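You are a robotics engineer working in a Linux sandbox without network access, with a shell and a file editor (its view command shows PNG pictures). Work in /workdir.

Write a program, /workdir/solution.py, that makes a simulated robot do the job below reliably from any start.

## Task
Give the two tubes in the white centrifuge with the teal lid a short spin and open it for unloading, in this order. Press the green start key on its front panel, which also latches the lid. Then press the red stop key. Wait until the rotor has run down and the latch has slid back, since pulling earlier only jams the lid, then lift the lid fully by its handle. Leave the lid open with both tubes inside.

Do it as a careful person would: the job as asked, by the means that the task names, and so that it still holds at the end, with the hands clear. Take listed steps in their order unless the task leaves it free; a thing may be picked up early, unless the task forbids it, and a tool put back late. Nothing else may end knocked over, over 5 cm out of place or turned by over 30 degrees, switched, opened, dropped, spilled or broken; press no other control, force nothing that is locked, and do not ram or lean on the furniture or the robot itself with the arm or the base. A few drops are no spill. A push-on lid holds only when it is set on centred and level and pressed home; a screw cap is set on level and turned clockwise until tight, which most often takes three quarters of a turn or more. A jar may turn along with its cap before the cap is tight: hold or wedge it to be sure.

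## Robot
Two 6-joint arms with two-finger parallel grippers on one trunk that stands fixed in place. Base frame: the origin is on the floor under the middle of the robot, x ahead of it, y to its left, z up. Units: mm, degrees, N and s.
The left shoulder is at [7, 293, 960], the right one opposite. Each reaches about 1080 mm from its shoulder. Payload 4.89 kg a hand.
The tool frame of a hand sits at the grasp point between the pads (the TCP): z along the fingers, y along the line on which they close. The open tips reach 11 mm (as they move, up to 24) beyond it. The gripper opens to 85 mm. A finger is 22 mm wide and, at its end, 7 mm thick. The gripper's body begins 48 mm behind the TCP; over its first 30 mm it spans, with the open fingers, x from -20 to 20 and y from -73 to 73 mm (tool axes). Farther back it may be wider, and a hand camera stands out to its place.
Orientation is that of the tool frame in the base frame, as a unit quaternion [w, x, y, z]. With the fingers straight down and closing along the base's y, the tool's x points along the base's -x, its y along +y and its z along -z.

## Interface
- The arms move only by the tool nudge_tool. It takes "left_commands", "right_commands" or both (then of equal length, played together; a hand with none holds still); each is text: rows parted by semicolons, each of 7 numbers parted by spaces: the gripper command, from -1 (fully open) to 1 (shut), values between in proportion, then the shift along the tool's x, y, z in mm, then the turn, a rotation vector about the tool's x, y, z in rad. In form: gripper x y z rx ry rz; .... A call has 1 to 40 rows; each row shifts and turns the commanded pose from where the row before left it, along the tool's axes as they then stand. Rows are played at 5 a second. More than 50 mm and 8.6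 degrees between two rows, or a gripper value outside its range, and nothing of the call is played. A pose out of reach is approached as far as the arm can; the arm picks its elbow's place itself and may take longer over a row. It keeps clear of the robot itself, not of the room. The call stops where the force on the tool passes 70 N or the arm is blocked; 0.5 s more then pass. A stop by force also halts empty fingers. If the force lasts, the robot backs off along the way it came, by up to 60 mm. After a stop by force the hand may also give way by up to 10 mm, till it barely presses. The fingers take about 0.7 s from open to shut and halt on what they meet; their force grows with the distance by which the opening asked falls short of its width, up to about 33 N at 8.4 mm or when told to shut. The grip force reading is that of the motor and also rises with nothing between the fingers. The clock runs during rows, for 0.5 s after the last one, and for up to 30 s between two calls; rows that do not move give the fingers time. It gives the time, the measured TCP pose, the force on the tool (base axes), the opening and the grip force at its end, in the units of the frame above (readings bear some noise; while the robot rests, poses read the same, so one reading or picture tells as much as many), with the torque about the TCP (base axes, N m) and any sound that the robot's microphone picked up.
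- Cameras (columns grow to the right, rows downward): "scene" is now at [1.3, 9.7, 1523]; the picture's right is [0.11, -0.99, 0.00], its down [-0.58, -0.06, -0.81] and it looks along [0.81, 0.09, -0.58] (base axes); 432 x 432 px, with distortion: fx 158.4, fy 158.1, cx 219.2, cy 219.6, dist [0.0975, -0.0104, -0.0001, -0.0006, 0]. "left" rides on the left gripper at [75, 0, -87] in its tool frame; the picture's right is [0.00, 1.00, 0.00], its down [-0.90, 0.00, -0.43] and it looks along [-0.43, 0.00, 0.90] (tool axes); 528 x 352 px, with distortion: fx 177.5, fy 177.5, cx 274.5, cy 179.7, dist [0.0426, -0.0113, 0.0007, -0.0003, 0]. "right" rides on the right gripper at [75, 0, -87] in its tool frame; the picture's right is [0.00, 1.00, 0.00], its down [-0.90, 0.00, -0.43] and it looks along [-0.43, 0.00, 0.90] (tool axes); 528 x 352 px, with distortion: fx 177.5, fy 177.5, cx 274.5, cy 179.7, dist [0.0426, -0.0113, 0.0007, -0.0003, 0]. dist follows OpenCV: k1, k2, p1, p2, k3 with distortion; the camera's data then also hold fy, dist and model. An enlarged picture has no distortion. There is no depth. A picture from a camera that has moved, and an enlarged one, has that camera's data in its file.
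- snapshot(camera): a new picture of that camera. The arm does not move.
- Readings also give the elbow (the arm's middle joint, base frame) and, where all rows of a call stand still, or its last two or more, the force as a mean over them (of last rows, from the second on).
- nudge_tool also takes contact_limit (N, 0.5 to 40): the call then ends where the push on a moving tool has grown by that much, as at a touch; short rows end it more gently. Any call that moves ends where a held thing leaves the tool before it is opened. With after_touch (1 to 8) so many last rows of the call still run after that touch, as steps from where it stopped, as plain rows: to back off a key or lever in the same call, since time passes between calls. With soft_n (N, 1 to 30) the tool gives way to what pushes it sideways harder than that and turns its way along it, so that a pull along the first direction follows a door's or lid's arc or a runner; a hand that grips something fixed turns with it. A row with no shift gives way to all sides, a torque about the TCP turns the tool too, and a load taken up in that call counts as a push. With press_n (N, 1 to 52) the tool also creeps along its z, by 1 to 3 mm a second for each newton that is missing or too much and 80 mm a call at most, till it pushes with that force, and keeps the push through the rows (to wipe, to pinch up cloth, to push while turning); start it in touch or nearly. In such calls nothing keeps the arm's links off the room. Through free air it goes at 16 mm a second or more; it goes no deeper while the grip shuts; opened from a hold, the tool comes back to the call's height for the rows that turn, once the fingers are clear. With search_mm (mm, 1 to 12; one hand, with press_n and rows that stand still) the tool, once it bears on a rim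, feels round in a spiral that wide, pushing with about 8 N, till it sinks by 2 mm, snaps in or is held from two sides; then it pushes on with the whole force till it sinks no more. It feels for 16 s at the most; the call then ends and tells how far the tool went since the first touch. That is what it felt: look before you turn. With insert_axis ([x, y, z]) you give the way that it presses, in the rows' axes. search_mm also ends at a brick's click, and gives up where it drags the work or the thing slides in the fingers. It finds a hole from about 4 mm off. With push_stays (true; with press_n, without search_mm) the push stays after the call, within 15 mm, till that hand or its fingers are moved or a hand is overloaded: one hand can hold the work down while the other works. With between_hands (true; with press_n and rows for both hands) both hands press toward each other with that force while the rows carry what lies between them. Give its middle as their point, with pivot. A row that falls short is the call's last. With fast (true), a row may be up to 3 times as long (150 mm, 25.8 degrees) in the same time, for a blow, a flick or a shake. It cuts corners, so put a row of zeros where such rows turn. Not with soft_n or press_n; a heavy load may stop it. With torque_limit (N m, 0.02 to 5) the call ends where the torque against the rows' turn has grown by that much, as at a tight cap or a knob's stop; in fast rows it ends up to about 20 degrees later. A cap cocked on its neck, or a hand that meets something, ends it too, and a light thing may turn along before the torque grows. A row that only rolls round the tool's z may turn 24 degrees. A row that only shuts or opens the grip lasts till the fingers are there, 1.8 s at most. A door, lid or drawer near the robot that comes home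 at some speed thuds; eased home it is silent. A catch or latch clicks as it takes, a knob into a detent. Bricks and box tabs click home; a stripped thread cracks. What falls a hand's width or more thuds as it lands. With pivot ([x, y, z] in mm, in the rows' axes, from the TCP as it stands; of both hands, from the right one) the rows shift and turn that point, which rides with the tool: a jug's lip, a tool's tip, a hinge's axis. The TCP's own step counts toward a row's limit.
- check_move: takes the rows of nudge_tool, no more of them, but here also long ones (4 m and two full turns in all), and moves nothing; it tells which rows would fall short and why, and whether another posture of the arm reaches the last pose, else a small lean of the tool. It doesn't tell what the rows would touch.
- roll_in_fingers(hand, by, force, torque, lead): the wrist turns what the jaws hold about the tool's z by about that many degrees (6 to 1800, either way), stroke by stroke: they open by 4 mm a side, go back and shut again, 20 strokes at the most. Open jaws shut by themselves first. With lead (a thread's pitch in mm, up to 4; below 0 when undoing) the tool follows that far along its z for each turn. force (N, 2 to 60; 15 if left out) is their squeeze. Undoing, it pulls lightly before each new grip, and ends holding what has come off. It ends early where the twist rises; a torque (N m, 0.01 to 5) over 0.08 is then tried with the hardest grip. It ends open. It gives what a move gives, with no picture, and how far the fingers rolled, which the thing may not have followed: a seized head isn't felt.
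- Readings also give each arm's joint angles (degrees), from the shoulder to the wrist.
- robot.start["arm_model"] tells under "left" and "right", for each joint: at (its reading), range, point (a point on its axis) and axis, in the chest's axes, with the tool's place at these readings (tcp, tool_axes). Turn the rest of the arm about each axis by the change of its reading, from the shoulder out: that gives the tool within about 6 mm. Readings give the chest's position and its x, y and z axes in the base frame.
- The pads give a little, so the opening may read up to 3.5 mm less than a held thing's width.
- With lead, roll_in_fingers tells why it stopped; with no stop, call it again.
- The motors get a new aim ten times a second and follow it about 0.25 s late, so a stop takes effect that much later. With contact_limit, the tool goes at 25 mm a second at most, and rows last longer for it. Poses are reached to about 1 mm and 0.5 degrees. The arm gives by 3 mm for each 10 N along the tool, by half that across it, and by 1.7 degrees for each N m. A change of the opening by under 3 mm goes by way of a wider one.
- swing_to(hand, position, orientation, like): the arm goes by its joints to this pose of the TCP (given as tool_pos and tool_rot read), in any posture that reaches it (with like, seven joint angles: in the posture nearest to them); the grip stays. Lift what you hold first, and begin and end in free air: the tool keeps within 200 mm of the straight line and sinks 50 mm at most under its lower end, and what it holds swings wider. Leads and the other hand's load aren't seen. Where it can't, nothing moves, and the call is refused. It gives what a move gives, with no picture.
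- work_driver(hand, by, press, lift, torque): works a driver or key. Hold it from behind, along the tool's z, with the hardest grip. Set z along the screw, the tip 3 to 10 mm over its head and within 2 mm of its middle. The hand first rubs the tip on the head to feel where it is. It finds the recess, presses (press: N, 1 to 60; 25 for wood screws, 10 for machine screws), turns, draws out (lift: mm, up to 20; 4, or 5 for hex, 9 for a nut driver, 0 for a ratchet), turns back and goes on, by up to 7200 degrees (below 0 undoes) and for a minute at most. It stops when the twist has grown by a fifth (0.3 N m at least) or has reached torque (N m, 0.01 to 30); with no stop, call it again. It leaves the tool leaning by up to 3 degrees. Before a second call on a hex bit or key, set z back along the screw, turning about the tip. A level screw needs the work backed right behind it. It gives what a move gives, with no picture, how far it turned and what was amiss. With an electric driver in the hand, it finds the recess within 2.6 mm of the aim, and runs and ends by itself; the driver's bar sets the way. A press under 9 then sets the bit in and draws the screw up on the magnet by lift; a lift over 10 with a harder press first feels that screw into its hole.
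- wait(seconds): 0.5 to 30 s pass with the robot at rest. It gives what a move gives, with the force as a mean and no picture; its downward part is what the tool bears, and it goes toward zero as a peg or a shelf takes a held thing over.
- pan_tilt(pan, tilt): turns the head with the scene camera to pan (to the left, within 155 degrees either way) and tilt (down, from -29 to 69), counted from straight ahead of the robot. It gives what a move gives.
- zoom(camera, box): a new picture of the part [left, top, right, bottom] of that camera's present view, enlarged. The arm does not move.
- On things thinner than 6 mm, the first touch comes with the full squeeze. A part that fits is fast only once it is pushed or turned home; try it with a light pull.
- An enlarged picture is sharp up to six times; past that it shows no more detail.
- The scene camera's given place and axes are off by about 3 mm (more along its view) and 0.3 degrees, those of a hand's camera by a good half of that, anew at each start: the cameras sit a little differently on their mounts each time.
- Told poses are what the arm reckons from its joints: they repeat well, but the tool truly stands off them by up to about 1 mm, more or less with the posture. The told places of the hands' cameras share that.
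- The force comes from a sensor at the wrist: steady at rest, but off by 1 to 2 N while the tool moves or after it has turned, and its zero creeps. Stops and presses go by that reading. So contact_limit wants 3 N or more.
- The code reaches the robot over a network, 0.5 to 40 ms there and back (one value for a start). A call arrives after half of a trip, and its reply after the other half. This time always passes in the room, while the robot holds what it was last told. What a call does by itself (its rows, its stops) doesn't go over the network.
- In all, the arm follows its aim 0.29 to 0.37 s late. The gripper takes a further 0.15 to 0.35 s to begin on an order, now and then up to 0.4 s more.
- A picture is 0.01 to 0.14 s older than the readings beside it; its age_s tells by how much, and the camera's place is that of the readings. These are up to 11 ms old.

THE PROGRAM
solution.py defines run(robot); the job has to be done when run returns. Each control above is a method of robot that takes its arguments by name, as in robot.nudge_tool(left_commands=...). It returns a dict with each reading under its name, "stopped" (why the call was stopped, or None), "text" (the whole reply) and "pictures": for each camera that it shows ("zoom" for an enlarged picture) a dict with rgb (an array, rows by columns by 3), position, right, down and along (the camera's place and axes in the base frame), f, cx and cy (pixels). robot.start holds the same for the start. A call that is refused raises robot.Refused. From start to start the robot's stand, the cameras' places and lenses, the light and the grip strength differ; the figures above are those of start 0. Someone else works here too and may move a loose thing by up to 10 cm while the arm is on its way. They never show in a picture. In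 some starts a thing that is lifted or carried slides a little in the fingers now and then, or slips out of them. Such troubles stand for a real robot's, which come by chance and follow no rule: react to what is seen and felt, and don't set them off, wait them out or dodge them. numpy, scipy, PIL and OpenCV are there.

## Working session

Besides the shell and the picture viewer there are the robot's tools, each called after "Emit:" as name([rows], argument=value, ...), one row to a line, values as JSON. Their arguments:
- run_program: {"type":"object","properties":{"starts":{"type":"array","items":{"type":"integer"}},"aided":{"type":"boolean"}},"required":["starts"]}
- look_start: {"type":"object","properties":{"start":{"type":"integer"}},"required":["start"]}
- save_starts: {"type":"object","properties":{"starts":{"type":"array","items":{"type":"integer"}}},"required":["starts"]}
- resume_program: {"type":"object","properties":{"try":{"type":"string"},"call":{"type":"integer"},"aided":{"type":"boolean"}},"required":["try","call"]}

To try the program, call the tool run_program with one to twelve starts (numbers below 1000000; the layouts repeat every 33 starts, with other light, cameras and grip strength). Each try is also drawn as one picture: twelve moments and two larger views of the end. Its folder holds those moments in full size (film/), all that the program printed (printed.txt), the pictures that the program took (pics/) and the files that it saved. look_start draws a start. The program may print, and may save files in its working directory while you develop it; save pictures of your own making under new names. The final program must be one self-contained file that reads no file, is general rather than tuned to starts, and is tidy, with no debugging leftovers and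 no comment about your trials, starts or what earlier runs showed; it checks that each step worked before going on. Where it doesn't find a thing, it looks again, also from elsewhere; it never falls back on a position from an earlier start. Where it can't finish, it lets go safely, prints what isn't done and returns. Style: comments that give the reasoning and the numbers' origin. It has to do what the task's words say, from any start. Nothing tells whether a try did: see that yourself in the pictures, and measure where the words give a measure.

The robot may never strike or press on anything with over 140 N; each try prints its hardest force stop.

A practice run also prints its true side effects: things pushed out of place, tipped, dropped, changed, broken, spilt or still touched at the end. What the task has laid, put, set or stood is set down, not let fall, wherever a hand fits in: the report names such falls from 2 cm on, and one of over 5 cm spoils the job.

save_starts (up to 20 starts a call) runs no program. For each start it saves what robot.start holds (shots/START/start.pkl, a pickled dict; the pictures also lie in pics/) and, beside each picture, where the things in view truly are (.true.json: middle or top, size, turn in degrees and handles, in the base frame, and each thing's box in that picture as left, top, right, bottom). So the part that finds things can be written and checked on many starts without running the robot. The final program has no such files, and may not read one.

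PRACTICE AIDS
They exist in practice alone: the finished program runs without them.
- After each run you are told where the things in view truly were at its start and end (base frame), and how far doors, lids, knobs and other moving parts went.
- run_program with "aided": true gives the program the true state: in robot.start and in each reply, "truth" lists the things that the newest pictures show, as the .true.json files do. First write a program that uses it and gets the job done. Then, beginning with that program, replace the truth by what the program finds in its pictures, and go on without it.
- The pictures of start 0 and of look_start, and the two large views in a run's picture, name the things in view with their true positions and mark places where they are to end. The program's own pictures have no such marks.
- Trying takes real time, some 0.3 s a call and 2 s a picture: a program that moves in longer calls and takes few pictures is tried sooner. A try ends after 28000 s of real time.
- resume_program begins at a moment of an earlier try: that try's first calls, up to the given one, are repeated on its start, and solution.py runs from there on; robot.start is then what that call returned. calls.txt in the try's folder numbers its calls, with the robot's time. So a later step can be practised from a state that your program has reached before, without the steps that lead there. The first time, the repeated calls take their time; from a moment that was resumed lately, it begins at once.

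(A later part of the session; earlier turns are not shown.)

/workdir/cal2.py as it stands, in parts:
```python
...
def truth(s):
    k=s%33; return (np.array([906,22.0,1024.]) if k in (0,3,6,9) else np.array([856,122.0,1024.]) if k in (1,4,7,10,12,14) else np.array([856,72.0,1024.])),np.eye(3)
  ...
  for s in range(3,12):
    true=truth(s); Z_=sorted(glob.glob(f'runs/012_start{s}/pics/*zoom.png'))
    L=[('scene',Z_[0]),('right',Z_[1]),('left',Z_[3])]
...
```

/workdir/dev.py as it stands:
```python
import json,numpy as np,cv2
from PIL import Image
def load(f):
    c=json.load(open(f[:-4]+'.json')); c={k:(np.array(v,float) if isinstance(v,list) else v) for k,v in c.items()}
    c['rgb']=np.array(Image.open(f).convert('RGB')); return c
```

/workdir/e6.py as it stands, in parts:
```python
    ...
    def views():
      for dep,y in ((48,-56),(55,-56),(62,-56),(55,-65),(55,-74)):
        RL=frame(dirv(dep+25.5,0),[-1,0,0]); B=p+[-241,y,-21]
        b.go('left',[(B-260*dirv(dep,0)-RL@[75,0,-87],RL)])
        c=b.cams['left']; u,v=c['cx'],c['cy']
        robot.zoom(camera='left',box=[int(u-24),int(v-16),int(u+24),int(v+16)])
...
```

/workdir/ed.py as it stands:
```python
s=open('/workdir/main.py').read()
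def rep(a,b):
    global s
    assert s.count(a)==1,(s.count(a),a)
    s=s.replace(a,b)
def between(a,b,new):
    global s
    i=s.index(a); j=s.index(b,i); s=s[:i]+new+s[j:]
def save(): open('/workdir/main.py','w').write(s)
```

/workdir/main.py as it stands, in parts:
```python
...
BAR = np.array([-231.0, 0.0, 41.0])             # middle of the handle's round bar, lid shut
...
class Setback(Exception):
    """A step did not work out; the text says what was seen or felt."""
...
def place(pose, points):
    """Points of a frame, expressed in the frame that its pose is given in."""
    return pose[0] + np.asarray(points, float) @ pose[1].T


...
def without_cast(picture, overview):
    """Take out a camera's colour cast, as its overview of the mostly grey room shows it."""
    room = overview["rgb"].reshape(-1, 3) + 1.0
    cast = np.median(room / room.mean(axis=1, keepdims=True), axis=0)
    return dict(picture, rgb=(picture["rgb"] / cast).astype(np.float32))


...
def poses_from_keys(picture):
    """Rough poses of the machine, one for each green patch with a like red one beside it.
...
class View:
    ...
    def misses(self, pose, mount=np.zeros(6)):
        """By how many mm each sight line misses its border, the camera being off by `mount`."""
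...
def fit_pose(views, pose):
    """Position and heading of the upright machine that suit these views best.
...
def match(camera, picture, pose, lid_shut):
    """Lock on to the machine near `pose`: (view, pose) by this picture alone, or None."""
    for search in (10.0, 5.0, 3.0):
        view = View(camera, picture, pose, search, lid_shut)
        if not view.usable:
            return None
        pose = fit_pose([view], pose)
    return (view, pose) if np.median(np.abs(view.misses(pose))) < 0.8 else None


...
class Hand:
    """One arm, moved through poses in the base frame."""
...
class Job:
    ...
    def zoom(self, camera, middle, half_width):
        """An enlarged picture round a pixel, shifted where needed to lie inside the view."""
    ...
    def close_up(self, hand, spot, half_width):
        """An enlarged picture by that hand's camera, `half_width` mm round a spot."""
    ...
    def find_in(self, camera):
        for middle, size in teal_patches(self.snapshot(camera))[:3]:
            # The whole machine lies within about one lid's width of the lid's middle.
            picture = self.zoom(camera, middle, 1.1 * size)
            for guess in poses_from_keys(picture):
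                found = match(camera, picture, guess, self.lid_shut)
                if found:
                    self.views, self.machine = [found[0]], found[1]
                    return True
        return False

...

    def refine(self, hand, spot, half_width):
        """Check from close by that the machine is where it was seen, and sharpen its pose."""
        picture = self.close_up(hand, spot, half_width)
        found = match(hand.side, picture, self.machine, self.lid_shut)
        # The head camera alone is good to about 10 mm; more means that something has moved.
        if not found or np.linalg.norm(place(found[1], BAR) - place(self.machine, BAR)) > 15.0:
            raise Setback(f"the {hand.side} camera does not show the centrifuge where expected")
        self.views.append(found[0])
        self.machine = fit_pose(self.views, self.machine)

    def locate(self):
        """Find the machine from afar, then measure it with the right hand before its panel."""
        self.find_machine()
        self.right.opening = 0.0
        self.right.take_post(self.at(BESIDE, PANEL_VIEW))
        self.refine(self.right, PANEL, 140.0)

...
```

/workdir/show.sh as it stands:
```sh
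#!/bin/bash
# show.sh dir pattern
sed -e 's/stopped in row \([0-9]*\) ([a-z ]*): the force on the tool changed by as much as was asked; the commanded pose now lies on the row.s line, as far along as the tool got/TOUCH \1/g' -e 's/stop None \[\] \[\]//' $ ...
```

Emit:
run_program(starts=[0,3,4,5,6,8,12,33,36,45,52,60])

```text
start 0: the program ran to its end; ended at 87 s after 69 calls; force stops 0; side effects: none; picture: runs/017_start0/film.png
truly, at the start (base frame, mm): centrifuge start key middle [628.0, -13.0, 940.0], slid to -0.0 (shut 0.0, open 2.0); centrifuge stop key middle [628.0, -56.0, 940.0], slid to -0.0 (shut 0.0, open 2.0); centrifuge lid middle [779.0, 22.0, 1028.0], turned to -0.0 degrees (shut 0.0, open 95.0)
truly, at the end (base frame, mm): centrifuge start key middle [628.0, -13.0, 940.0], slid to -0.0 (shut 0.0, open 2.0); centrifuge stop key middle [628.0, -56.0, 940.0], slid to -0.0 (shut 0.0, open 2.0); centrifuge lid middle [921.0, 22.0, 1151.0], turned to 95.0 degrees (shut 0.0, open 95.0)
truly, parts that move: centrifuge start key slides from 0 (shut) to 2 (open) mm: -0 at the start, -0 to -0 on the way, -0 at the end; centrifuge stop key slides from 0 (shut) to 2 (open) mm: -0 at the start, -0 to -0 on the way, -0 at the end; centrifuge lid turns from 0 (shut) to 95 (open) degrees: -0 at the start, -0 to 95 on the way, 95 at the end; heater key slides from 0 (shut) to 2 (open) mm: -0 at the start, -0 to -0 on the way, -0 at the end; centrifuge lock bolt slides from 0 (shut) to 18 (open) mm: 18 at the start, 18 to 18 on the way, 18 at the end; centrifuge rotor turns from 0 (shut) to 360 (open) degrees: 2808 at the start, 2808 to 2808 on the way, 2808 at the end
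Done: the tubes are spun and the lid is open.

start 3: the program ran to its end; ended at 91 s after 69 calls; force stops 0; side effects: none; picture: runs/017_start3/film.png
truly, at the start (base frame, mm): centrifuge start key middle [628.0, -13.0, 940.0], slid to -0.0 (shut 0.0, open 2.0); centrifuge stop key middle [628.0, -56.0, 940.0], slid to -0.0 (shut 0.0, open 2.0); centrifuge lid middle [779.0, 22.0, 1028.0], turned to -0.0 degrees (shut 0.0, open 95.0)
truly, at the end (base frame, mm): centrifuge start key middle [628.0, -13.0, 940.0], slid to -0.0 (shut 0.0, open 2.0); centrifuge stop key middle [628.0, -56.0, 940.0], slid to -0.0 (shut 0.0, open 2.0); centrifuge lid middle [921.0, 22.0, 1151.0], turned to 95.0 degrees (shut 0.0, open 95.0)
truly, parts that move: centrifuge start key slides from 0 (shut) to 2 (open) mm: -0 at the start, -0 to -0 on the way, -0 at the end; centrifuge stop key slides from 0 (shut) to 2 (open) mm: -0 at the start, -0 to -0 on the way, -0 at the end; centrifuge lid turns from 0 (shut) to 95 (open) degrees: -0 at the start, -0 to 95 on the way, 95 at the end; heater key slides from 0 (shut) to 2 (open) mm: -0 at the start, -0 to -0 on the way, -0 at the end; centrifuge lock bolt slides from 0 (shut) to 18 (open) mm: 18 at the start, 18 to 18 on the way, 18 at the end; centrifuge rotor turns from 0 (shut) to 360 (open) degrees: 2988 at the start, 2988 to 2988 on the way, 2988 at the end
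Done: the tubes are spun and the lid is open.

start 4: the program ran to its end; ended at 91 s after 59 calls; force stops 0; side effects: none; picture: runs/017_start4/film.png
truly, at the start (base frame, mm): centrifuge start key middle [578.0, 87.0, 940.0], slid to -0.0 (shut 0.0, open 2.0); centrifuge stop key middle [578.0, 44.0, 940.0], slid to -0.0 (shut 0.0, open 2.0); centrifuge lid middle [729.0, 122.0, 1028.0], turned to -0.0 degrees (shut 0.0, open 95.0)
truly, at the end (base frame, mm): centrifuge start key middle [578.0, 87.0, 940.0], slid to -0.0 (shut 0.0, open 2.0); centrifuge stop key middle [578.0, 44.0, 940.0], slid to -0.0 (shut 0.0, open 2.0); centrifuge lid middle [871.0, 122.0, 1151.0], turned to 95.0 degrees (shut 0.0, open 95.0)
truly, parts that move: centrifuge start key slides from 0 (shut) to 2 (open) mm: -0 at the start, -0 to -0 on the way, -0 at the end; centrifuge stop key slides from 0 (shut) to 2 (open) mm: -0 at the start, -0 to -0 on the way, -0 at the end; centrifuge lid turns from 0 (shut) to 95 (open) degrees: -0 at the start, -0 to 95 on the way, 95 at the end; heater key slides from 0 (shut) to 2 (open) mm: -0 at the start, -0 to -0 on the way, -0 at the end; centrifuge lock bolt slides from 0 (shut) to 18 (open) mm: 18 at the start, 18 to 18 on the way, 18 at the end; centrifuge rotor turns from 0 (shut) to 360 (open) degrees: 2862 at the start, 2862 to 2862 on the way, 2862 at the end
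Done: the tubes are spun and the lid is open.

start 5: the program ran to its end; ended at 91 s after 61 calls; force stops 0; side effects: none; picture: runs/017_start5/film.png
truly, at the start (base frame, mm): centrifuge start key middle [578.0, 37.0, 940.0], slid to -0.0 (shut 0.0, open 2.0); centrifuge stop key middle [578.0, -6.0, 940.0], slid to -0.0 (shut 0.0, open 2.0); centrifuge lid middle [729.0, 72.0, 1028.0], turned to -0.0 degrees (shut 0.0, open 95.0)
truly, at the end (base frame, mm): centrifuge start key middle [578.0, 37.0, 940.0], slid to -0.0 (shut 0.0, open 2.0); centrifuge stop key middle [578.0, -6.0, 940.0], slid to -0.0 (shut 0.0, open 2.0); centrifuge lid middle [871.0, 72.0, 1151.0], turned to 95.0 degrees (shut 0.0, open 95.0)
truly, parts that move: centrifuge start key slides from 0 (shut) to 2 (open) mm: -0 at the start, -0 to -0 on the way, -0 at the end; centrifuge stop key slides from 0 (shut) to 2 (open) mm: -0 at the start, -0 to -0 on the way, -0 at the end; centrifuge lid turns from 0 (shut) to 95 (open) degrees: -0 at the start, -0 to 95 on the way, 95 at the end; heater key slides from 0 (shut) to 2 (open) mm: -0 at the start, -0 to -0 on the way, -0 at the end; centrifuge lock bolt slides from 0 (shut) to 18 (open) mm: 18 at the start, 18 to 18 on the way, 18 at the end; centrifuge rotor turns from 0 (shut) to 360 (open) degrees: 2862 at the start, 2862 to 2862 on the way, 2862 at the end
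Done: the tubes are spun and the lid is open.

start 6: the program ran to its end; ended at 91 s after 68 calls; force stops 0; side effects: none; picture: runs/017_start6/film.png
truly, at the start (base frame, mm): centrifuge start key middle [628.0, -13.0, 940.0], slid to -0.0 (shut 0.0, open 2.0); centrifuge stop key middle [628.0, -56.0, 940.0], slid to -0.0 (shut 0.0, open 2.0); centrifuge lid middle [779.0, 22.0, 1028.0], turned to -0.0 degrees (shut 0.0, open 95.0)
truly, at the end (base frame, mm): centrifuge start key middle [628.0, -13.0, 940.0], slid to -0.0 (shut 0.0, open 2.0); centrifuge stop key middle [628.0, -56.0, 940.0], slid to -0.0 (shut 0.0, open 2.0); centrifuge lid middle [921.0, 22.0, 1151.0], turned to 95.0 degrees (shut 0.0, open 95.0)
truly, parts that move: centrifuge start key slides from 0 (shut) to 2 (open) mm: -0 at the start, -0 to -0 on the way, -0 at the end; centrifuge stop key slides from 0 (shut) to 2 (open) mm: -0 at the start, -0 to -0 on the way, -0 at the end; centrifuge lid turns from 0 (shut) to 95 (open) degrees: -0 at the start, -0 to 95 on the way, 95 at the end; heater key slides from 0 (shut) to 2 (open) mm: -0 at the start, -0 to -0 on the way, -0 at the end; centrifuge lock bolt slides from 0 (shut) to 18 (open) mm: 18 at the start, 18 to 18 on the way, 18 at the end; centrifuge rotor turns from 0 (shut) to 360 (open) degrees: 2826 at the start, 2826 to 2826 on the way, 2826 at the end
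Done: the tubes are spun and the lid is open.

start 8: the program ran to its end; ended at 91 s after 60 calls; force stops 0; side effects: none; picture: runs/017_start8/film.png
truly, at the start (base frame, mm): centrifuge start key middle [578.0, 37.0, 940.0], slid to -0.0 (shut 0.0, open 2.0); centrifuge stop key middle [578.0, -6.0, 940.0], slid to -0.0 (shut 0.0, open 2.0); centrifuge lid middle [729.0, 72.0, 1028.0], turned to -0.0 degrees (shut 0.0, open 95.0)
truly, at the end (base frame, mm): centrifuge start key middle [578.0, 37.0, 940.0], slid to -0.0 (shut 0.0, open 2.0); centrifuge stop key middle [578.0, -6.0, 940.0], slid to -0.0 (shut 0.0, open 2.0); centrifuge lid middle [871.0, 72.0, 1151.0], turned to 95.0 degrees (shut 0.0, open 95.0)
truly, parts that move: centrifuge start key slides from 0 (shut) to 2 (open) mm: -0 at the start, -0 to -0 on the way, -0 at the end; centrifuge stop key slides from 0 (shut) to 2 (open) mm: -0 at the start, -0 to -0 on the way, -0 at the end; centrifuge lid turns from 0 (shut) to 95 (open) degrees: -0 at the start, -0 to 95 on the way, 95 at the end; heater key slides from 0 (shut) to 2 (open) mm: -0 at the start, -0 to -0 on the way, -0 at the end; centrifuge lock bolt slides from 0 (shut) to 18 (open) mm: 18 at the start, 18 to 18 on the way, 18 at the end; centrifuge rotor turns from 0 (shut) to 360 (open) degrees: 3114 at the start, 3114 to 3114 on the way, 3114 at the end
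Done: the tubes are spun and the lid is open.

start 12: the program ran to its end; ended at 91 s after 59 calls; force stops 0; side effects: none; picture: runs/017_start12/film.png
truly, at the start (base frame, mm): centrifuge start key middle [578.0, 87.0, 940.0], slid to -0.0 (shut 0.0, open 2.0); centrifuge stop key middle [578.0, 44.0, 940.0], slid to -0.0 (shut 0.0, open 2.0); centrifuge lid middle [729.0, 122.0, 1028.0], turned to -0.0 degrees (shut 0.0, open 95.0)
truly, at the end (base frame, mm): centrifuge start key middle [578.0, 87.0, 940.0], slid to -0.0 (shut 0.0, open 2.0); centrifuge stop key middle [578.0, 44.0, 940.0], slid to -0.0 (shut 0.0, open 2.0); centrifuge lid middle [871.0, 122.0, 1151.0], turned to 95.0 degrees (shut 0.0, open 95.0)
truly, parts that move: centrifuge start key slides from 0 (shut) to 2 (open) mm: -0 at the start, -0 to -0 on the way, -0 at the end; centrifuge stop key slides from 0 (shut) to 2 (open) mm: -0 at the start, -0 to -0 on the way, -0 at the end; centrifuge lid turns from 0 (shut) to 95 (open) degrees: -0 at the start, -0 to 95 on the way, 95 at the end; heater key slides from 0 (shut) to 2 (open) mm: -0 at the start, -0 to -0 on the way, -0 at the end; centrifuge lock bolt slides from 0 (shut) to 18 (open) mm: 18 at the start, 18 to 18 on the way, 18 at the end; centrifuge rotor turns from 0 (shut) to 360 (open) degrees: 2916 at the start, 2916 to 2916 on the way, 2916 at the end
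Done: the tubes are spun and the lid is open.

start 33: the program ran to its end; ended at 95 s after 68 calls; force stops 0; side effects: none; picture: runs/017_start33/film.png
truly, at the start (base frame, mm): centrifuge start key middle [628.0, -13.0, 940.0], slid to -0.0 (shut 0.0, open 2.0); centrifuge stop key middle [628.0, -56.0, 940.0], slid to -0.0 (shut 0.0, open 2.0); centrifuge lid middle [779.0, 22.0, 1028.0], turned to -0.0 degrees (shut 0.0, open 95.0)
truly, at the end (base frame, mm): centrifuge start key middle [628.0, -13.0, 940.0], slid to -0.0 (shut 0.0, open 2.0); centrifuge stop key middle [628.0, -56.0, 940.0], slid to -0.0 (shut 0.0, open 2.0); centrifuge lid middle [921.0, 22.0, 1151.0], turned to 95.0 degrees (shut 0.0, open 95.0)
truly, parts that move: centrifuge start key slides from 0 (shut) to 2 (open) mm: -0 at the start, -0 to -0 on the way, -0 at the end; centrifuge stop key slides from 0 (shut) to 2 (open) mm: -0 at the start, -0 to -0 on the way, -0 at the end; centrifuge lid turns from 0 (shut) to 95 (open) degrees: -0 at the start, -0 to 95 on the way, 95 at the end; heater key slides from 0 (shut) to 2 (open) mm: -0 at the start, -0 to -0 on the way, -0 at the end; centrifuge lock bolt slides from 0 (shut) to 18 (open) mm: 18 at the start, 18 to 18 on the way, 18 at the end; centrifuge rotor turns from 0 (shut) to 360 (open) degrees: 2808 at the start, 2808 to 2808 on the way, 2808 at the end
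Done: the tubes are spun and the lid is open.

start 36: the program ran to its end; ended at 91 s after 68 calls; force stops 0; side effects: none; picture: runs/017_start36/film.png
truly, at the start (base frame, mm): centrifuge start key middle [628.0, -13.0, 940.0], slid to -0.0 (shut 0.0, open 2.0); centrifuge stop key middle [628.0, -56.0, 940.0], slid to -0.0 (shut 0.0, open 2.0); centrifuge lid middle [779.0, 22.0, 1028.0], turned to -0.0 degrees (shut 0.0, open 95.0)
truly, at the end (base frame, mm): centrifuge start key middle [628.0, -13.0, 940.0], slid to -0.0 (shut 0.0, open 2.0); centrifuge stop key middle [628.0, -56.0, 940.0], slid to -0.0 (shut 0.0, open 2.0); centrifuge lid middle [921.0, 22.0, 1151.0], turned to 95.0 degrees (shut 0.0, open 95.0)
truly, parts that move: centrifuge start key slides from 0 (shut) to 2 (open) mm: -0 at the start, -0 to -0 on the way, -0 at the end; centrifuge stop key slides from 0 (shut) to 2 (open) mm: -0 at the start, -0 to -0 on the way, -0 at the end; centrifuge lid turns from 0 (shut) to 95 (open) degrees: -0 at the start, -0 to 95 on the way, 95 at the end; heater key slides from 0 (shut) to 2 (open) mm: -0 at the start, -0 to -0 on the way, -0 at the end; centrifuge lock bolt slides from 0 (shut) to 18 (open) mm: 18 at the start, 18 to 18 on the way, 18 at the end; centrifuge rotor turns from 0 (shut) to 360 (open) degrees: 2952 at the start, 2952 to 2952 on the way, 2952 at the end
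Done: the tubes are spun and the lid is open.

start 45: the program ran to its end; ended at 88 s after 60 calls; force stops 0; side effects: none; picture: runs/017_start45/film.png
truly, at the start (base frame, mm): centrifuge start key middle [578.0, 87.0, 940.0], slid to -0.0 (shut 0.0, open 2.0); centrifuge stop key middle [578.0, 44.0, 940.0], slid to -0.0 (shut 0.0, open 2.0); centrifuge lid middle [729.0, 122.0, 1028.0], turned to -0.0 degrees (shut 0.0, open 95.0)
truly, at the end (base frame, mm): centrifuge start key middle [578.0, 87.0, 940.0], slid to -0.0 (shut 0.0, open 2.0); centrifuge stop key middle [578.0, 44.0, 940.0], slid to -0.0 (shut 0.0, open 2.0); centrifuge lid middle [871.0, 122.0, 1151.0], turned to 95.0 degrees (shut 0.0, open 95.0)
truly, parts that move: centrifuge start key slides from 0 (shut) to 2 (open) mm: -0 at the start, -0 to -0 on the way, -0 at the end; centrifuge stop key slides from 0 (shut) to 2 (open) mm: -0 at the start, -0 to -0 on the way, -0 at the end; centrifuge lid turns from 0 (shut) to 95 (open) degrees: -0 at the start, -0 to 95 on the way, 95 at the end; heater key slides from 0 (shut) to 2 (open) mm: -0 at the start, -0 to -0 on the way, -0 at the end; centrifuge lock bolt slides from 0 (shut) to 18 (open) mm: 18 at the start, 18 to 18 on the way, 18 at the end; centrifuge rotor turns from 0 (shut) to 360 (open) degrees: 2718 at the start, 2718 to 2718 on the way, 2718 at the end
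Done: the tubes are spun and the lid is open.

start 52: the program ran to its end; ended at 91 s after 61 calls; force stops 0; side effects: none; picture: runs/017_start52/film.png
truly, at the start (base frame, mm): centrifuge start key middle [578.0, 37.0, 940.0], slid to -0.0 (shut 0.0, open 2.0); centrifuge stop key middle [578.0, -6.0, 940.0], slid to -0.0 (shut 0.0, open 2.0); centrifuge lid middle [729.0, 72.0, 1028.0], turned to -0.0 degrees (shut 0.0, open 95.0)
truly, at the end (base frame, mm): centrifuge start key middle [578.0, 37.0, 940.0], slid to -0.0 (shut 0.0, open 2.0); centrifuge stop key middle [578.0, -6.0, 940.0], slid to -0.0 (shut 0.0, open 2.0); centrifuge lid middle [871.0, 72.0, 1151.0], turned to 95.0 degrees (shut 0.0, open 95.0)
truly, parts that move: centrifuge start key slides from 0 (shut) to 2 (open) mm: -0 at the start, -0 to -0 on the way, -0 at the end; centrifuge stop key slides from 0 (shut) to 2 (open) mm: -0 at the start, -0 to -0 on the way, -0 at the end; centrifuge lid turns from 0 (shut) to 95 (open) degrees: -0 at the start, -0 to 95 on the way, 95 at the end; heater key slides from 0 (shut) to 2 (open) mm: -0 at the start, -0 to -0 on the way, -0 at the end; centrifuge lock bolt slides from 0 (shut) to 18 (open) mm: 18 at the start, 18 to 18 on the way, 18 at the end; centrifuge rotor turns from 0 (shut) to 360 (open) degrees: 2880 at the start, 2880 to 2880 on the way, 2880 at the end
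Done: the tubes are spun and the lid is open.

start 60: the program ran to its end; ended at 91 s after 61 calls; force stops 0; side effects: none; picture: runs/017_start60/film.png
truly, at the start (base frame, mm): centrifuge start key middle [578.0, 37.0, 940.0], slid to -0.0 (shut 0.0, open 2.0); centrifuge stop key middle [578.0, -6.0, 940.0], slid to -0.0 (shut 0.0, open 2.0); centrifuge lid middle [729.0, 72.0, 1028.0], turned to -0.0 degrees (shut 0.0, open 95.0)
truly, at the end (base frame, mm): centrifuge start key middle [578.0, 37.0, 940.0], slid to -0.0 (shut 0.0, open 2.0); centrifuge stop key middle [578.0, -6.0, 940.0], slid to -0.0 (shut 0.0, open 2.0); centrifuge lid middle [871.0, 72.0, 1151.0], turned to 95.0 degrees (shut 0.0, open 95.0)
truly, parts that move: centrifuge start key slides from 0 (shut) to 2 (open) mm: -0 at the start, -0 to -0 on the way, -0 at the end; centrifuge stop key slides from 0 (shut) to 2 (open) mm: -0 at the start, -0 to -0 on the way, -0 at the end; centrifuge lid turns from 0 (shut) to 95 (open) degrees: -0 at the start, -0 to 95 on the way, 95 at the end; heater key slides from 0 (shut) to 2 (open) mm: -0 at the start, -0 to -0 on the way, -0 at the end; centrifuge lock bolt slides from 0 (shut) to 18 (open) mm: 18 at the start, 18 to 18 on the way, 18 at the end; centrifuge rotor turns from 0 (shut) to 360 (open) degrees: 2916 at the start, 2916 to 2916 on the way, 2916 at the end
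Done: the tubes are spun and the lid is open.
```

```bash
cd /workdir && python3 summ.py $(ls runs | tail -1 | cut -c1-3)
```

```text
0 s64 r31 r31 r31 l32 err [ 1.  -0.1 -0.7] spin [7.5] ['12/20', '13/21'] gap [0.67, 0.4, 0.66] respst pitch 71.0 65.0 61.0 ang 61.0 96.0 F 7 ['6.0:14/17']   
3 s64 r30 r30 r30 l32 err [-0.4 -1.4  0. ] spin [8.2] ['14/20', '15/21'] gap [0.68, 0.39, 0.68] respst pitch 71.0 65.0 61.0 ang 61.0 95.5 F 5 ['6.0:15/17']   
4 s64 r31 r31 r30 l32 err [0.  0.9 0.2] spin [7.8] ['13/21', '14/21'] gap [0.73, 0.4, 0.73] respst pitch 78.0 72.0 72.0 ang 68.0 94.5 F 6 ['6.0:16/17']   
5 s64 r30 r30 r30 l32 err [-2.   1.1  0.6] spin [7.7] ['14/21', '14/21'] gap [0.71, 0.38, 0.71] respst pitch 76.0 70.0 70.0 ang 66.0 95.0 F 5 ['6.0:17/17']   
6 s64 r30 r30 r31 l32 err [-0.3  1.1 -0.7] spin [7.7] ['12/21', '12/20'] gap [0.69, 0.31, 0.69] respst pitch 70.0 63.5 61.5 ang 59.5 94.5 F 6 ['6.0:16/17']   
8 s64 r31 r30 r30 l32 err [-1.1  0.8 -0.4] spin [8.4] ['17/21', '16/21'] gap [0.7, 0.39, 0.71] respst pitch 77.0 71.0 71.0 ang 67.0 95.0 F 6 ['6.0:14/17']   
12 s64 r30 r30 r30 l32 err [-2.   1.8  1. ] spin [7.9] ['14/21', '14/21'] gap [0.71, 0.37, 0.72] respst pitch 78.0 72.0 72.0 ang 68.0 94.5 F 8 ['6.0:17/17']   
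33 s64 r31 r31 r30 l32 err [-0.8 -0.6  0.9] spin [7.8] ['11/20', '13/21'] gap [0.73, 0.36, 0.72] respst pitch 70.0 63.5 61.5 ang 59.5 94.5 F 5 ['6.0:17/17'] reach!  
36 s64 r31 r31 r30 l32 err [0.1 0.2 1.2] spin [8.] ['12/20', '12/20'] gap [0.73, 0.35, 0.72] respst pitch 70.0 63.5 61.5 ang 59.5 94.5 F 5 ['6.0:17/17'] reach!  
45 s64 r31 r31 r31 l32 err [0.  1.3 0.6] spin [7.3] ['12/21', '12/21'] gap [0.73, 0.33, 0.7] respst pitch 77.0 71.0 71.0 ang 67.0 95.0 F 6 ['6.0:14/17']   
52 s64 r30 r30 r30 l32 err [ 0.8 -0.6  0.2] spin [7.8] ['14/21', '13/20'] gap [0.69, 0.32, 0.72] respst pitch 76.0 70.5 70.5 ang 66.5 95.0 F 5 ['6.0:14/17']   
60 s64 r30 r30 r31 l32 err [0.4 1.4 0.8] spin [7.8] ['12/20', '12/20'] gap [0.69, 0.38, 0.69] respst pitch 76.0 70.0 70.0 ang 66.0 94.0 F 5 ['6.0:16/17']   
```

View /workdir/runs/017_start33/film.png

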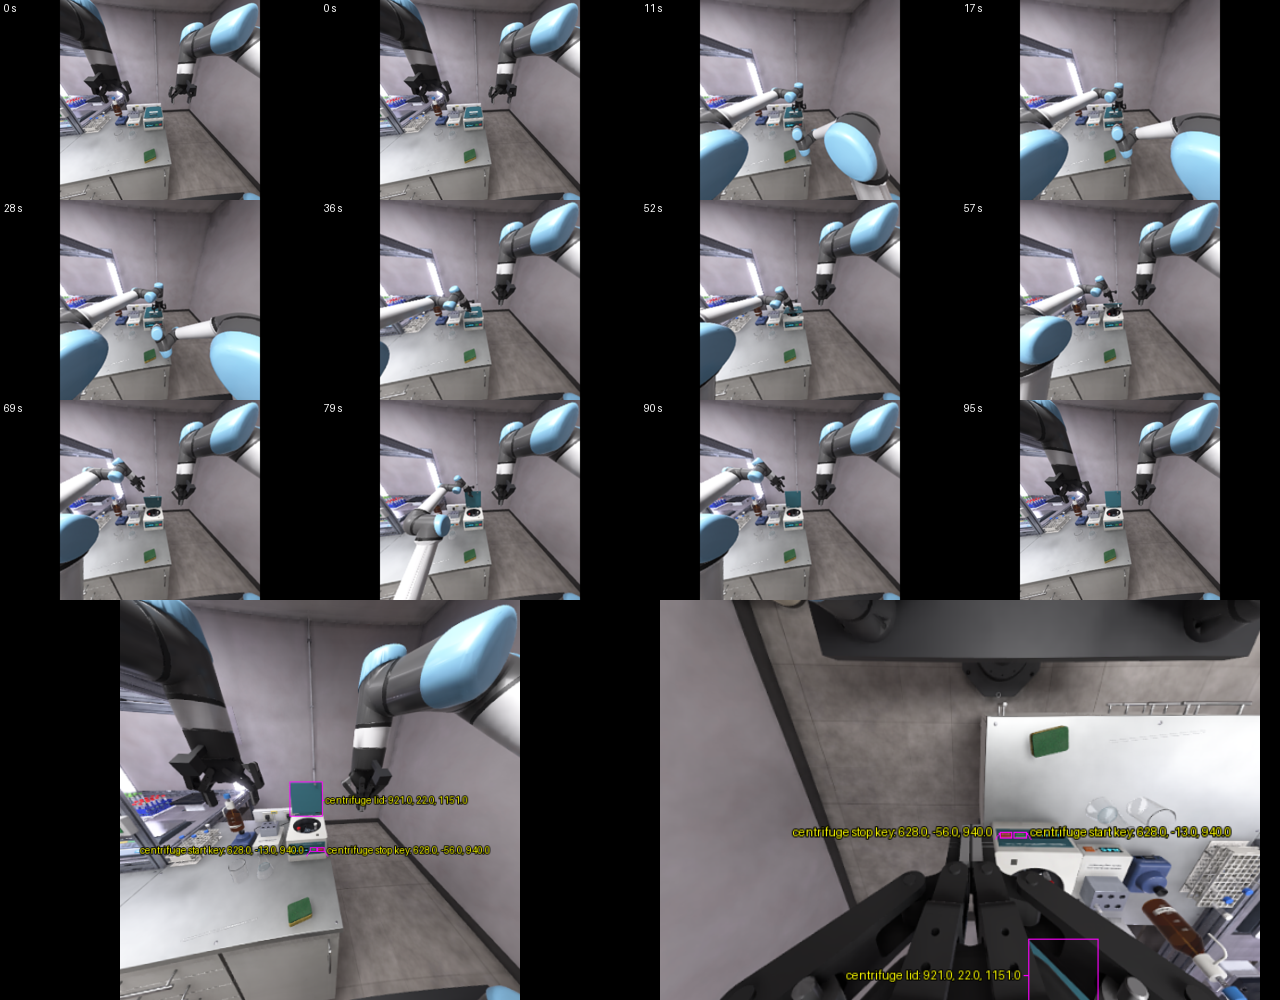

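```bash
cd /workdir && grep -h "out of reach" runs/017_start33/log.txt | cut -c1-700; cat > e8.py <<'EOF'

TRIES = 8
_c = dict(find=0, arc=0, hook=0, slip=0)
_fi = Job.find_in
def _find_in(self, cam):
    _c['find'] += 1
    ok = _fi(self, cam); print('   find_in', cam, ok)
    return ok and _c['find'] > 4
Job.find_in = _find_in
_mv = Hand.move
def _move(self, poses, step=35.0, in_touch=False, **o):
    if o.get('contact_limit') == 15.0:
        _c['hook'] += 1
        if _c['hook'] <= 3:
            _mv(self, poses[:(10, 12, 15)[_c['hook'] - 1]], step, in_touch, **o); return False
    r = _mv(self, poses, step, in_touch, **o)
    if o.get('contact_limit') == 20.0:
        _c['arc'] += 1
        if _c['arc'] == 2: return False
        if _c['arc'] == 6: _c['slip'] = 1
    return r
Hand.move = _move
_hb = Job.holds_bar
def _holds(self):
    if _c['slip']: _c['slip'] = 0; return False
    return _hb(self)
Job.holds_bar = _holds
EOF
cat main.py dbg.py e8.py > solution.py
```

```text
60 t 82.9 left 17 6.0 [920.7, 27.9, 1237.4] F [-2.3, 0.5, -0.4] w 85.5 0.0 q [10, 60, 0, 2, 95, 66, 100] stop stopped in row 17 (left hand): the force on the tool changed by as much as was asked; the commanded pose now lies on the row's line, as far along as the tool got ['left hand out of reach, approached as far as the arm can: row 16 (row 16: joint 3 at its end (1 is at the shoulder); short by 4.0 mm and 0.0 degrees)', "stopped in row 17 (left hand): the force on the tool changed by as much as was asked; the commanded pose now lies on the row's line, as far along as the tool got"] []
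```

Emit:
run_program(starts=[9,11], aided=true)

```text
start 9: the program ran to its end; ended at 294 s after 377 calls; force stops 0; side effects: none; picture: runs/018_start9/film.png
truly, at the start (base frame, mm): centrifuge start key middle [628.0, -13.0, 940.0], slid to -0.0 (shut 0.0, open 2.0); centrifuge stop key middle [628.0, -56.0, 940.0], slid to -0.0 (shut 0.0, open 2.0); centrifuge lid middle [779.0, 22.0, 1028.0], turned to -0.0 degrees (shut 0.0, open 95.0)
truly, at the end (base frame, mm): centrifuge start key middle [628.0, -13.0, 940.0], slid to -0.0 (shut 0.0, open 2.0); centrifuge stop key middle [628.0, -56.0, 940.0], slid to -0.0 (shut 0.0, open 2.0); centrifuge lid middle [921.0, 22.0, 1151.0], turned to 95.0 degrees (shut 0.0, open 95.0)
truly, parts that move: centrifuge start key slides from 0 (shut) to 2 (open) mm: -0 at the start, -0 to -0 on the way, -0 at the end; centrifuge stop key slides from 0 (shut) to 2 (open) mm: -0 at the start, -0 to -0 on the way, -0 at the end; centrifuge lid turns from 0 (shut) to 95 (open) degrees: -0 at the start, -0 to 95 on the way, 95 at the end; heater key slides from 0 (shut) to 2 (open) mm: -0 at the start, -0 to -0 on the way, -0 at the end; centrifuge lock bolt slides from 0 (shut) to 18 (open) mm: 18 at the start, 18 to 18 on the way, 18 at the end; centrifuge rotor turns from 0 (shut) to 360 (open) degrees: 2916 at the start, 2916 to 2916 on the way, 2916 at the end
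Setback: the lid resisted with over 20 N
Setback: the handle slipped out of the fingers
Setback: the lid stands at only 80 degrees
Setback: the lid stands at only 88 degrees
Setback: the lid stands at only 90 degrees
Setback: the lid stands at only 90 degrees
Done: the tubes are spun and the lid is open.

start 11: the program ran to its end; ended at 266 s after 250 calls; force stops 0; side effects: none; picture: runs/018_start11/film.png
truly, at the start (base frame, mm): centrifuge start key middle [578.0, 37.0, 940.0], slid to -0.0 (shut 0.0, open 2.0); centrifuge stop key middle [578.0, -6.0, 940.0], slid to -0.0 (shut 0.0, open 2.0); centrifuge lid middle [729.0, 72.0, 1028.0], turned to -0.0 degrees (shut 0.0, open 95.0)
truly, at the end (base frame, mm): centrifuge start key middle [578.0, 37.0, 940.0], slid to -0.0 (shut 0.0, open 2.0); centrifuge stop key middle [578.0, -6.0, 940.0], slid to -0.0 (shut 0.0, open 2.0); centrifuge lid middle [871.0, 72.0, 1151.0], turned to 95.0 degrees (shut 0.0, open 95.0)
truly, parts that move: centrifuge start key slides from 0 (shut) to 2 (open) mm: -0 at the start, -0 to -0 on the way, -0 at the end; centrifuge stop key slides from 0 (shut) to 2 (open) mm: -0 at the start, -0 to -0 on the way, -0 at the end; centrifuge lid turns from 0 (shut) to 95 (open) degrees: -0 at the start, -0 to 95 on the way, 95 at the end; heater key slides from 0 (shut) to 2 (open) mm: -0 at the start, -0 to -0 on the way, -0 at the end; centrifuge lock bolt slides from 0 (shut) to 18 (open) mm: 18 at the start, 18 to 18 on the way, 18 at the end; centrifuge rotor turns from 0 (shut) to 360 (open) degrees: 2970 at the start, 2970 to 2970 on the way, 2970 at the end
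Setback: the lid resisted with over 20 N
Setback: the handle slipped out of the fingers
Setback: the lid stands at only 83 degrees
Setback: the lid stands at only 90 degrees
Setback: the lid stands at only 92 degrees
Done: the tubes are spun and the lid is open.
```

```bash
cd /workdir && for s in 9 11; do ./show.sh runs/018_start$s | sed 's/q \[[^]]*\]//; s/stop None//; s/np.float64//g' | grep "find_in\|match [sr]\|lid_angle\| 15.0 \| 30.0 \| 6.0 \|Setback\|heard\|reach" | cut -c1-150 | awk '!/match right \(3/'; done
```

```text
   match scene (64, array([ 906.3,   20.8, 1021. ]), (0.06), (0.24))
   find_in scene True
   match right (25, array([ 906.4,   22.5, 1023.2]), (0.04), (0.06))
   find_in right True
   find_in left True
   match scene (64, array([ 907. ,   20.7, 1020.9]), (0.01), (0.33))
   find_in scene True
   match scene (64, array([ 908. ,   20.8, 1020.8]), (0.17), (0.15))
   find_in scene True
26 t 20.7 right 21 8.0 [582.3, -13.8, 945.1] F [0.2, 0.3, -0.6] w 0.0 24.4   ['a touch in row 13; it went on from row 21', 'heard: click'] [-0.0, -0.0
33 t 28.6 right 21 8.0 [581.8, -56.9, 945.3] F [0.9, -0.8, -0.3] w 0.0 24.5   ['a touch in row 13; it went on from row 21', 'heard: click'] [-0.0, -0.
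60 t 61.6 left 16 30.0 [671.2, 26.0, 1075.6] F [-4.4, 0.7, 1.2] w 10.0 16.9   [] [-0.0, -0.0, 0.3, -0.0]
Setback: the lid resisted with over 20 N
   match scene (32, array([ 908.3,   20.7, 1020.6]), (0.16), (0.05))
   find_in scene True
   lid_angle 0.5
Setback: the handle slipped out of the fingers
   match scene (32, array([ 907.8,   20.8, 1021. ]), (0.18), (0.06))
   find_in scene True
   lid_angle 50.5
   lid_angle 59.5
135 t 160.1 left 27 15.0 [850.4, 29.0, 1242.4] F [-1.1, 0.5, 0.5] w 85.2 0.0   [] [-0.0, -0.0, 79.9, 2916.0, -0.0]
   lid_angle 79.5
Setback: the lid stands at only 80 degrees
   match scene (32, array([ 908.5,   21. , 1020.3]), (0.15), (0.22))
   find_in scene True
   lid_angle 79.5
186 t 190.2 left 21 15.0 [886.9, 28.8, 1242.1] F [-1.6, -0.2, 1.5] w 85.2 0.0   [] [-0.0, -0.0, 88.8, 2916.0, -0.0]
   lid_angle 88.0
Setback: the lid stands at only 88 degrees
   match scene (32, array([ 908.4,   21.1, 1020.4]), (0.21), (0.15))
   find_in scene True
   lid_angle 88.0
245 t 221.4 left 24 15.0 [896.7, 28.2, 1239.5] F [-1.5, -0.1, 1.0] w 85.2 0.1   [] [-0.0, -0.0, 91.1, 2916.0, -0.0]
   lid_angle 90.5
Setback: the lid stands at only 90 degrees
   match scene (32, array([ 908.3,   21.1, 1020.5]), (0.23), (0.06))
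   find_in scene True
   lid_angle 90.5
306 t 249.0 left 22 15.0 [882.3, 40.4, 1265.6] F [-0.1, -0.7, -0.2] w 85.2 0.1  stop TOUCH 6 ["TOUCH 6"] [-0.0, -0.0, 91.1, 2916.0]
   lid_angle 90.5
Setback: the lid stands at only 90 degrees
   match scene (32, array([ 908.3,   20.8, 1020.4]), (0.11), (0.02))
   find_in scene True
   lid_angle 90.5
368 t 279.9 left 23 15.0 [897.4, 29.1, 1239.1] F [-0.3, 0.5, -0.2] w 85.2 0.0   [] [-0.0, -0.0, 91.3, 2916.0, -0.0]
369 t 283.7 left 17 6.0 [920.0, 28.1, 1237.6] F [-1.8, 0.8, -1.0] w 86.0 0.0  stop TOUCH 16 ['left hand out of reach, approached as far as the arm can
   lid_angle 94.0
   match scene (64, array([ 859.3,   72.6, 1028.8]), (-0.23), (0.69))
   find_in scene True
   match right (40, array([ 854.5,   74. , 1025. ]), (0.13), (0.11))
   find_in right True
   find_in left True
   match scene (62, array([ 859.6,   71.6, 1029.2]), (-0.26), (0.66))
   find_in scene True
   match scene (64, array([ 858.8,   73.7, 1028. ]), (-0.27), (0.74))
   find_in scene True
26 t 20.9 right 21 8.0 [532.8, 37.2, 945.3] F [0.5, 0.3, -0.6] w 0.0 19.8   ['a touch in row 14; it went on from row 21', 'heard: click'] [-0.0, -0.0,
33 t 28.9 right 21 8.0 [532.7, -5.1, 945.2] F [0.6, -0.2, -0.6] w 0.0 19.2   ['a touch in row 13; it went on from row 21', 'heard: click'] [-0.0, -0.0
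54 t 61.5 left 16 30.0 [622.7, 76.6, 1077.2] F [-5.0, -0.2, 1.6] w 10.1 15.3   [] [-0.0, -0.0, 0.3, -0.0]
Setback: the lid resisted with over 20 N
   match scene (32, array([ 860. ,   73.7, 1027.7]), (-0.34), (0.26))
   find_in scene True
   lid_angle 2.5
78 t 96.8 left 12 10.0 [624.9, 77.3, 1087.7] F [1.0, 0.6, -3.2] w 10.1 15.0   [] [-0.0, -0.0, 2.9, -0.0]
80 t 102.1 left 6 20.0 [664.9, 77.2, 1177.7] F [-4.8, 2.0, 0.1] w 10.1 15.0   [] [-0.0, -0.0, 26.8, -0.0]
Setback: the handle slipped out of the fingers
   match scene (32, array([ 859.9,   73.6, 1027.9]), (-0.41), (0.23))
   find_in scene True
   lid_angle 50.5
107 t 145.0 left 6 20.0 [796.0, 76.3, 1263.1] F [-2.4, 1.2, 0.3] w 10.1 15.0   [] [-0.0, -0.0, 66.0, 2970.0]
   lid_angle 66.0
116 t 159.7 left 27 15.0 [809.2, 78.2, 1248.5] F [-1.7, -0.3, 0.2] w 85.1 0.0   [] [-0.0, -0.0, 82.8, 2970.0, -0.0]
   lid_angle 83.0
Setback: the lid stands at only 83 degrees
   match scene (29, array([ 860.2,   73.8, 1027.5]), (-0.42), (0.23))
   find_in scene True
   lid_angle 83.0
151 t 190.4 left 21 15.0 [839.4, 77.8, 1251.3] F [-1.3, -1.1, 0.5] w 85.1 0.1   [] [-0.0, -0.0, 90.3, 2970.0]
   lid_angle 90.5
Setback: the lid stands at only 90 degrees
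   match scene (28, array([ 860.1,   73.7, 1027.3]), (-0.46), (0.31))
   find_in scene True
   lid_angle 90.5
195 t 221.4 left 24 15.0 [846.1, 76.8, 1247.9] F [-0.4, 0.0, 0.2] w 85.1 0.0   [] [-0.0, -0.0, 92.1, 2970.0]
   lid_angle 92.0
Setback: the lid stands at only 92 degrees
   match scene (28, array([ 860.1,   73.7, 1027.4]), (-0.44), (0.3))
   find_in scene True
   lid_angle 92.0
241 t 252.2 left 23 15.0 [850.5, 77.8, 1247.9] F [-0.2, -0.1, 0.6] w 85.1 0.0   [] [-0.0, -0.0, 92.8, 2970.0]
242 t 255.6 left 17 6.0 [867.6, 77.0, 1247.1] F [-2.8, 0.3, 2.4] w 86.0 0.0  stop TOUCH 14 ["TOUCH 14"] [-0.0, -0.0, 95.0, 2970.0]
   lid_angle 94.5
```

```bash
cd /workdir && cp main.py main_v4.py && python3 - <<'EOF'
from ed import *
rep('''    return (view, pose) if np.median(np.abs(view.misses(pose))) < 0.8 else None
''','''    # A camera that sits a whole degree askew leaves up to 1.5 mm across the machine.
    return (view, pose) if np.median(np.abs(view.misses(pose))) < 1.5 else None


def recognise(camera, picture, lid_shut, *expected):
    """The first match from a pair of keys in the picture, or else from the expected pose."""
    matches = (match(camera, picture, guess, lid_shut)
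               for guess in (*poses_from_keys(picture), *expected))
    return next(filter(None, matches), None)
''')
between("            picture = self.zoom(camera, middle, 1.1 * size)","        return False",'''            found = recognise(camera, self.zoom(camera, middle, 1.1 * size), self.lid_shut)
            if found:
                self.views, self.machine = [found[0]], found[1]
                return True
''')
between("    def refine(","    def locate(",'''    def refine(self, hand, spot, half_width):
        """Measure the machine again from close by, and sharpen or replace its pose."""
        picture = self.close_up(hand, spot, half_width)
        found = recognise(hand.side, picture, self.lid_shut, self.machine)
        if not found:
            raise Setback(f"the {hand.side} camera does not show the centrifuge where expected")
        view, pose = found
        # The head camera alone is good to about 10 mm; past 15 the older views are outdated.
        if np.linalg.norm(place(pose, BAR) - place(self.machine, BAR)) > 15.0:
            self.views = []
        self.views.append(view)
        self.machine = fit_pose(self.views, pose)

''')
save()
EOF
cat > t5.py <<'EOF'
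from cal2 import *; import time
for d in sorted(glob.glob('runs/017_start*')):
    s=int(d.split('start')[1]); true=truth(s); Z_=sorted(glob.glob(d+'/pics/*zoom.png')); o=[]
    err=lambda p:np.r_[place(p,BAR)-place(true,BAR),np.degrees(p[1][1,0])].round(1)
    for cam,f in (('right',Z_[1]),('left',Z_[-1])):
        c=without_cast(load(f),load(f'{d}/pics/000_{cam}.png')); t=time.process_time()
        G=list(poses_from_keys(c)); r=recognise(cam,c,True,*([true] if cam=='left' else []))
        o.append((cam,[err(g) for g in G],r and (len(r[0].spots),err(r[1])),round(time.process_time()-t,2)))
    print(s,str(o).replace('array',''))
EOF
python3 t5.py; sed -n 1,130p main.py
```

```text
0 [('right', [([ 2.1,  0.9, -1.4, -0.3])], (31, ([ 0.3,  1.2, -1.7,  0.2])), 0.14), ('left', [], (32, ([-0.1, -1.8,  3.3, -0.2])), 0.13)]
12 [('right', [([-0.7,  1.6,  1. , -0.7])], (30, ([-2.7,  2. ,  0.8, -0.2])), 0.13), ('left', [], (32, ([-3. ,  2.4,  2.6, -0.2])), 0.13)]
3 [('right', [([-1.8, -1.3,  0.2, -0.2])], (30, ([-3.5, -1.2,  0.2, -0.3])), 0.13), ('left', [], (32, ([ 0.1, -1.9,  1.4, -0. ])), 0.13)]
33 [('right', [([ 5. , -0. ,  0.9, -0.4])], (31, ([2.5, 0.4, 0.7, 0.2])), 0.13), ('left', [], (32, ([-1.8, -2.8,  1.1,  0.3])), 0.13)]
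36 [('right', [([ 4.7, -1.2,  0.4, -0.7])], (31, ([ 1.5, -0.6,  0.6, -0.2])), 0.13), ('left', [], (32, ([-1. ,  0.4,  2.5,  0.1])), 0.13)]
4 [('right', [([ 2.9, -0.7, -0.2, -1.4])], (31, ([-1.2,  0.5,  0.1, -0.2])), 0.13), ('left', [], (32, ([-0.3,  1.4,  0.5, -0.1])), 0.13)]
45 [('right', [([ 3.8,  0.4,  0.6, -0.4])], (31, ([1.8, 0.8, 0.4, 0.4])), 0.13), ('left', [], (32, ([-1.6,  2. ,  3.1, -0.1])), 0.13)]
5 [('right', [([ 2.5, -0.4, -0.7, -1.6])], (30, ([-1.5,  1. , -0.2, -0.2])), 0.13), ('left', [], (32, ([-3.2,  1.5,  3. , -0.1])), 0.11)]
52 [('right', [([-1.6,  1. ,  1. ,  2.3])], (30, ([ 0.4, -1.1,  0.3,  0.5])), 0.11), ('left', [], (32, ([ 1.4, -0.3,  0.4, -0. ])), 0.12)]
6 [('right', [([ 4.6,  0.8, -0.8, -0.4])], (30, ([ 2. ,  1.2, -0.8, -0. ])), 0.14), ('left', [], (32, ([-1.6,  1. ,  0. , -0.1])), 0.14)]
60 [('right', [([1.6, 2.3, 2.6, 0.2])], (30, ([0.4, 2. , 2.2, 0.4])), 0.14), ('left', [], (32, ([ 0.7,  1.5, -1.2, -0.2])), 0.13)]
8 [('right', [([-3.8,  0.5, -0.1,  0.6])], (31, ([-3.8, -0.3, -0.5,  0.1])), 0.13), ('left', [], (32, ([ 0.2,  2.2, -1.4, -0.1])), 0.13)]
"""Give the tubes in the centrifuge a short spin and open its lid for unloading.

The head camera finds the machine by its teal lid and its pair of keys; the hand cameras
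then refine its pose on the edges of the front panel and of the lid's label. The right hand
presses the keys, which lie on its side of the panel, and reads the display. The left hand
watches the latch and then opens the lid by its handle.

Lengths are in mm, angles in degrees, forces in N.
"""
import cv2
import numpy as np
from scipy.optimize import least_squares
from scipy.spatial.transform import Rotation

# ---------------------------------------------------------------------------------------
# The centrifuge's own dimensions, measured on rectified close-up pictures. Its frame has
# the origin in the middle of the lid's hinge: x to the rear, y to the left, z up.
# ---------------------------------------------------------------------------------------
X, Y, Z = np.eye(3)
START_KEY = np.array([-280.0, -35.0, -84.0])    # middles of the key faces (32 x 24)
STOP_KEY = np.array([-280.0, -78.0, -84.0])
PANEL = np.array([-275.5, 0.0, -74.5])          # teal rectangle on the white front
PANEL_HALF = (105.0, 45.0)                      # along y, along z
DISPLAY = np.array([-277.0, 44.0, -84.0])
DISPLAY_HALF = (48.0, 14.0)
LABEL = np.array([-144.7, 0.0, 12.0])           # white rectangle on the shut lid
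LABEL_HALF = (55.2, 15.3)                       # along y, along x
LID_CORNERS = np.array([[x, y, z] for x in (-249.0, -12.0) for y in (-107.0, 107.0)
                        for z in (-2.0, 10.0)])     # 2 inside, since the edges are rounded
LID_RESTS = 40.0                                # from here up, the stiff hinge bears the lid
LID_STOP = 95.0                                 # the hinge's travel
FULLY_OPEN = LID_STOP - 2.5                     # as a picture tells it, within 1.5 degrees
BAR = np.array([-231.0, 0.0, 41.0])             # middle of the handle's round bar, lid shut
BAR_RADIUS = 5.0
BOLT = np.array([-241.0, -65.0, -21.0])         # where the bolt crosses the lid's tongue
ROTOR = np.array([-126.0, 0.0, -15.0])          # the rotor's axis, level with the tube caps
TUBE_CIRCLE = 60.0

# The gripper, in the tool frame, from the robot's data: fingers 22 wide and 7 thick, whose
# tips lie 11 beyond the TCP when open and 24 when shut.
FULL_OPENING = 85.0
SHUT_TIP = np.array([-11.0, 0.0, 24.0])         # the edge that leads when pressing a key
HOOK_TIP = np.array([-11.0, -42.5, 11.0])       # leading corner of the open, upper pad
CAMERA = np.array([75.0, 0.0, -87.0])
CAMERA_TILT = 25.5                              # of its view against the tool's z

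TRIES = 3                                       # for each step of the job


class Setback(Exception):
    """A step did not work out; the text says what was seen or felt."""


# ---------------------------------------------------------------------------------------
# Geometry. A pose is a pair (position, rotation matrix).
# ---------------------------------------------------------------------------------------
def turn(axis, degrees):
    return Rotation.from_rotvec(np.radians(degrees) * axis).as_matrix()


def place(pose, points):
    """Points of a frame, expressed in the frame that its pose is given in."""
    return pose[0] + np.asarray(points, float) @ pose[1].T


def pitched(pitch):
    """Tool pointing forward and down by `pitch`, closing sideways, camera underneath."""
    return turn(Y, 90.0 + pitch)


def across_bar(pitch, lean):
    """Tool closing across the handle's bar, camera on the right.

    It points down by `pitch` and leans along the bar by `lean`, which brings the wrist
    nearer to the left shoulder and so saves reach.
    """
    return pitched(pitch) @ turn(Z, -90.0) @ turn(Y, lean)


def drawn_back(pose, distance):
    return pose[0] - distance * pose[1][:, 2], pose[1]


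# Tool poses in the centrifuge's frame.
def key_pose(tip):
    """Shut fingertips at `tip`. At 35 degrees the wrist stays about 100 over the bench."""
    axes = pitched(35.0)
    return tip - axes @ SHUT_TIP, axes


def latch_view():
    """Camera 260 from the bolt, on the 55 degree sight line through the latch slot."""
    axes = pitched(55.0 + CAMERA_TILT)
    return BOLT - 260.0 * pitched(55.0)[:, 2] - axes @ CAMERA, axes


def pinch_pose(angle, pitch):
    """The bar between the pads, 12 from their tips, so that these clear the lid's top."""
    return drawn_back((turn(Y, angle) @ BAR, across_bar(pitch, 20.0)), 12.0)


def hook_pose(angle, pitch):
    """Open hand astride the lid's edge, the back of its upper fingertip under the bar.

    The pad's corner runs 10 inside the bar's arc: deep enough not to slip off, yet so
    shallow that the linkage clears the lid's edge until the lid is 35 degrees past the tool.
    """
    axes = across_bar(pitch, 30.0)
    return turn(Y, angle) @ (BAR + [8.5, 10.0, -9.5]) - axes @ HOOK_TIP, axes


PANEL_VIEW = key_pose(START_KEY + [-50.0, 0.0, 55.0])   # the fingers hide no key or display
BESIDE = key_pose(np.array([-350.0, -230.0, 60.0]))     # the right hand's way in and out
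SURVEY = np.array([-170.0, 90.0, 330.0]), across_bar(65.0, 30.0)    # over the lid's sweep


# ---------------------------------------------------------------------------------------
# Pictures
# ---------------------------------------------------------------------------------------
def camera_axes(picture):
    return np.column_stack([picture["right"], picture["down"], picture["along"]])


def lens(picture):
    matrix = np.array([[picture["f"], 0.0, picture["cx"]],
                       [0.0, picture.get("fy", picture["f"]), picture["cy"]],
                       [0.0, 0.0, 1.0]])
    return matrix, np.asarray(picture.get("dist", np.zeros(5)), float)
```

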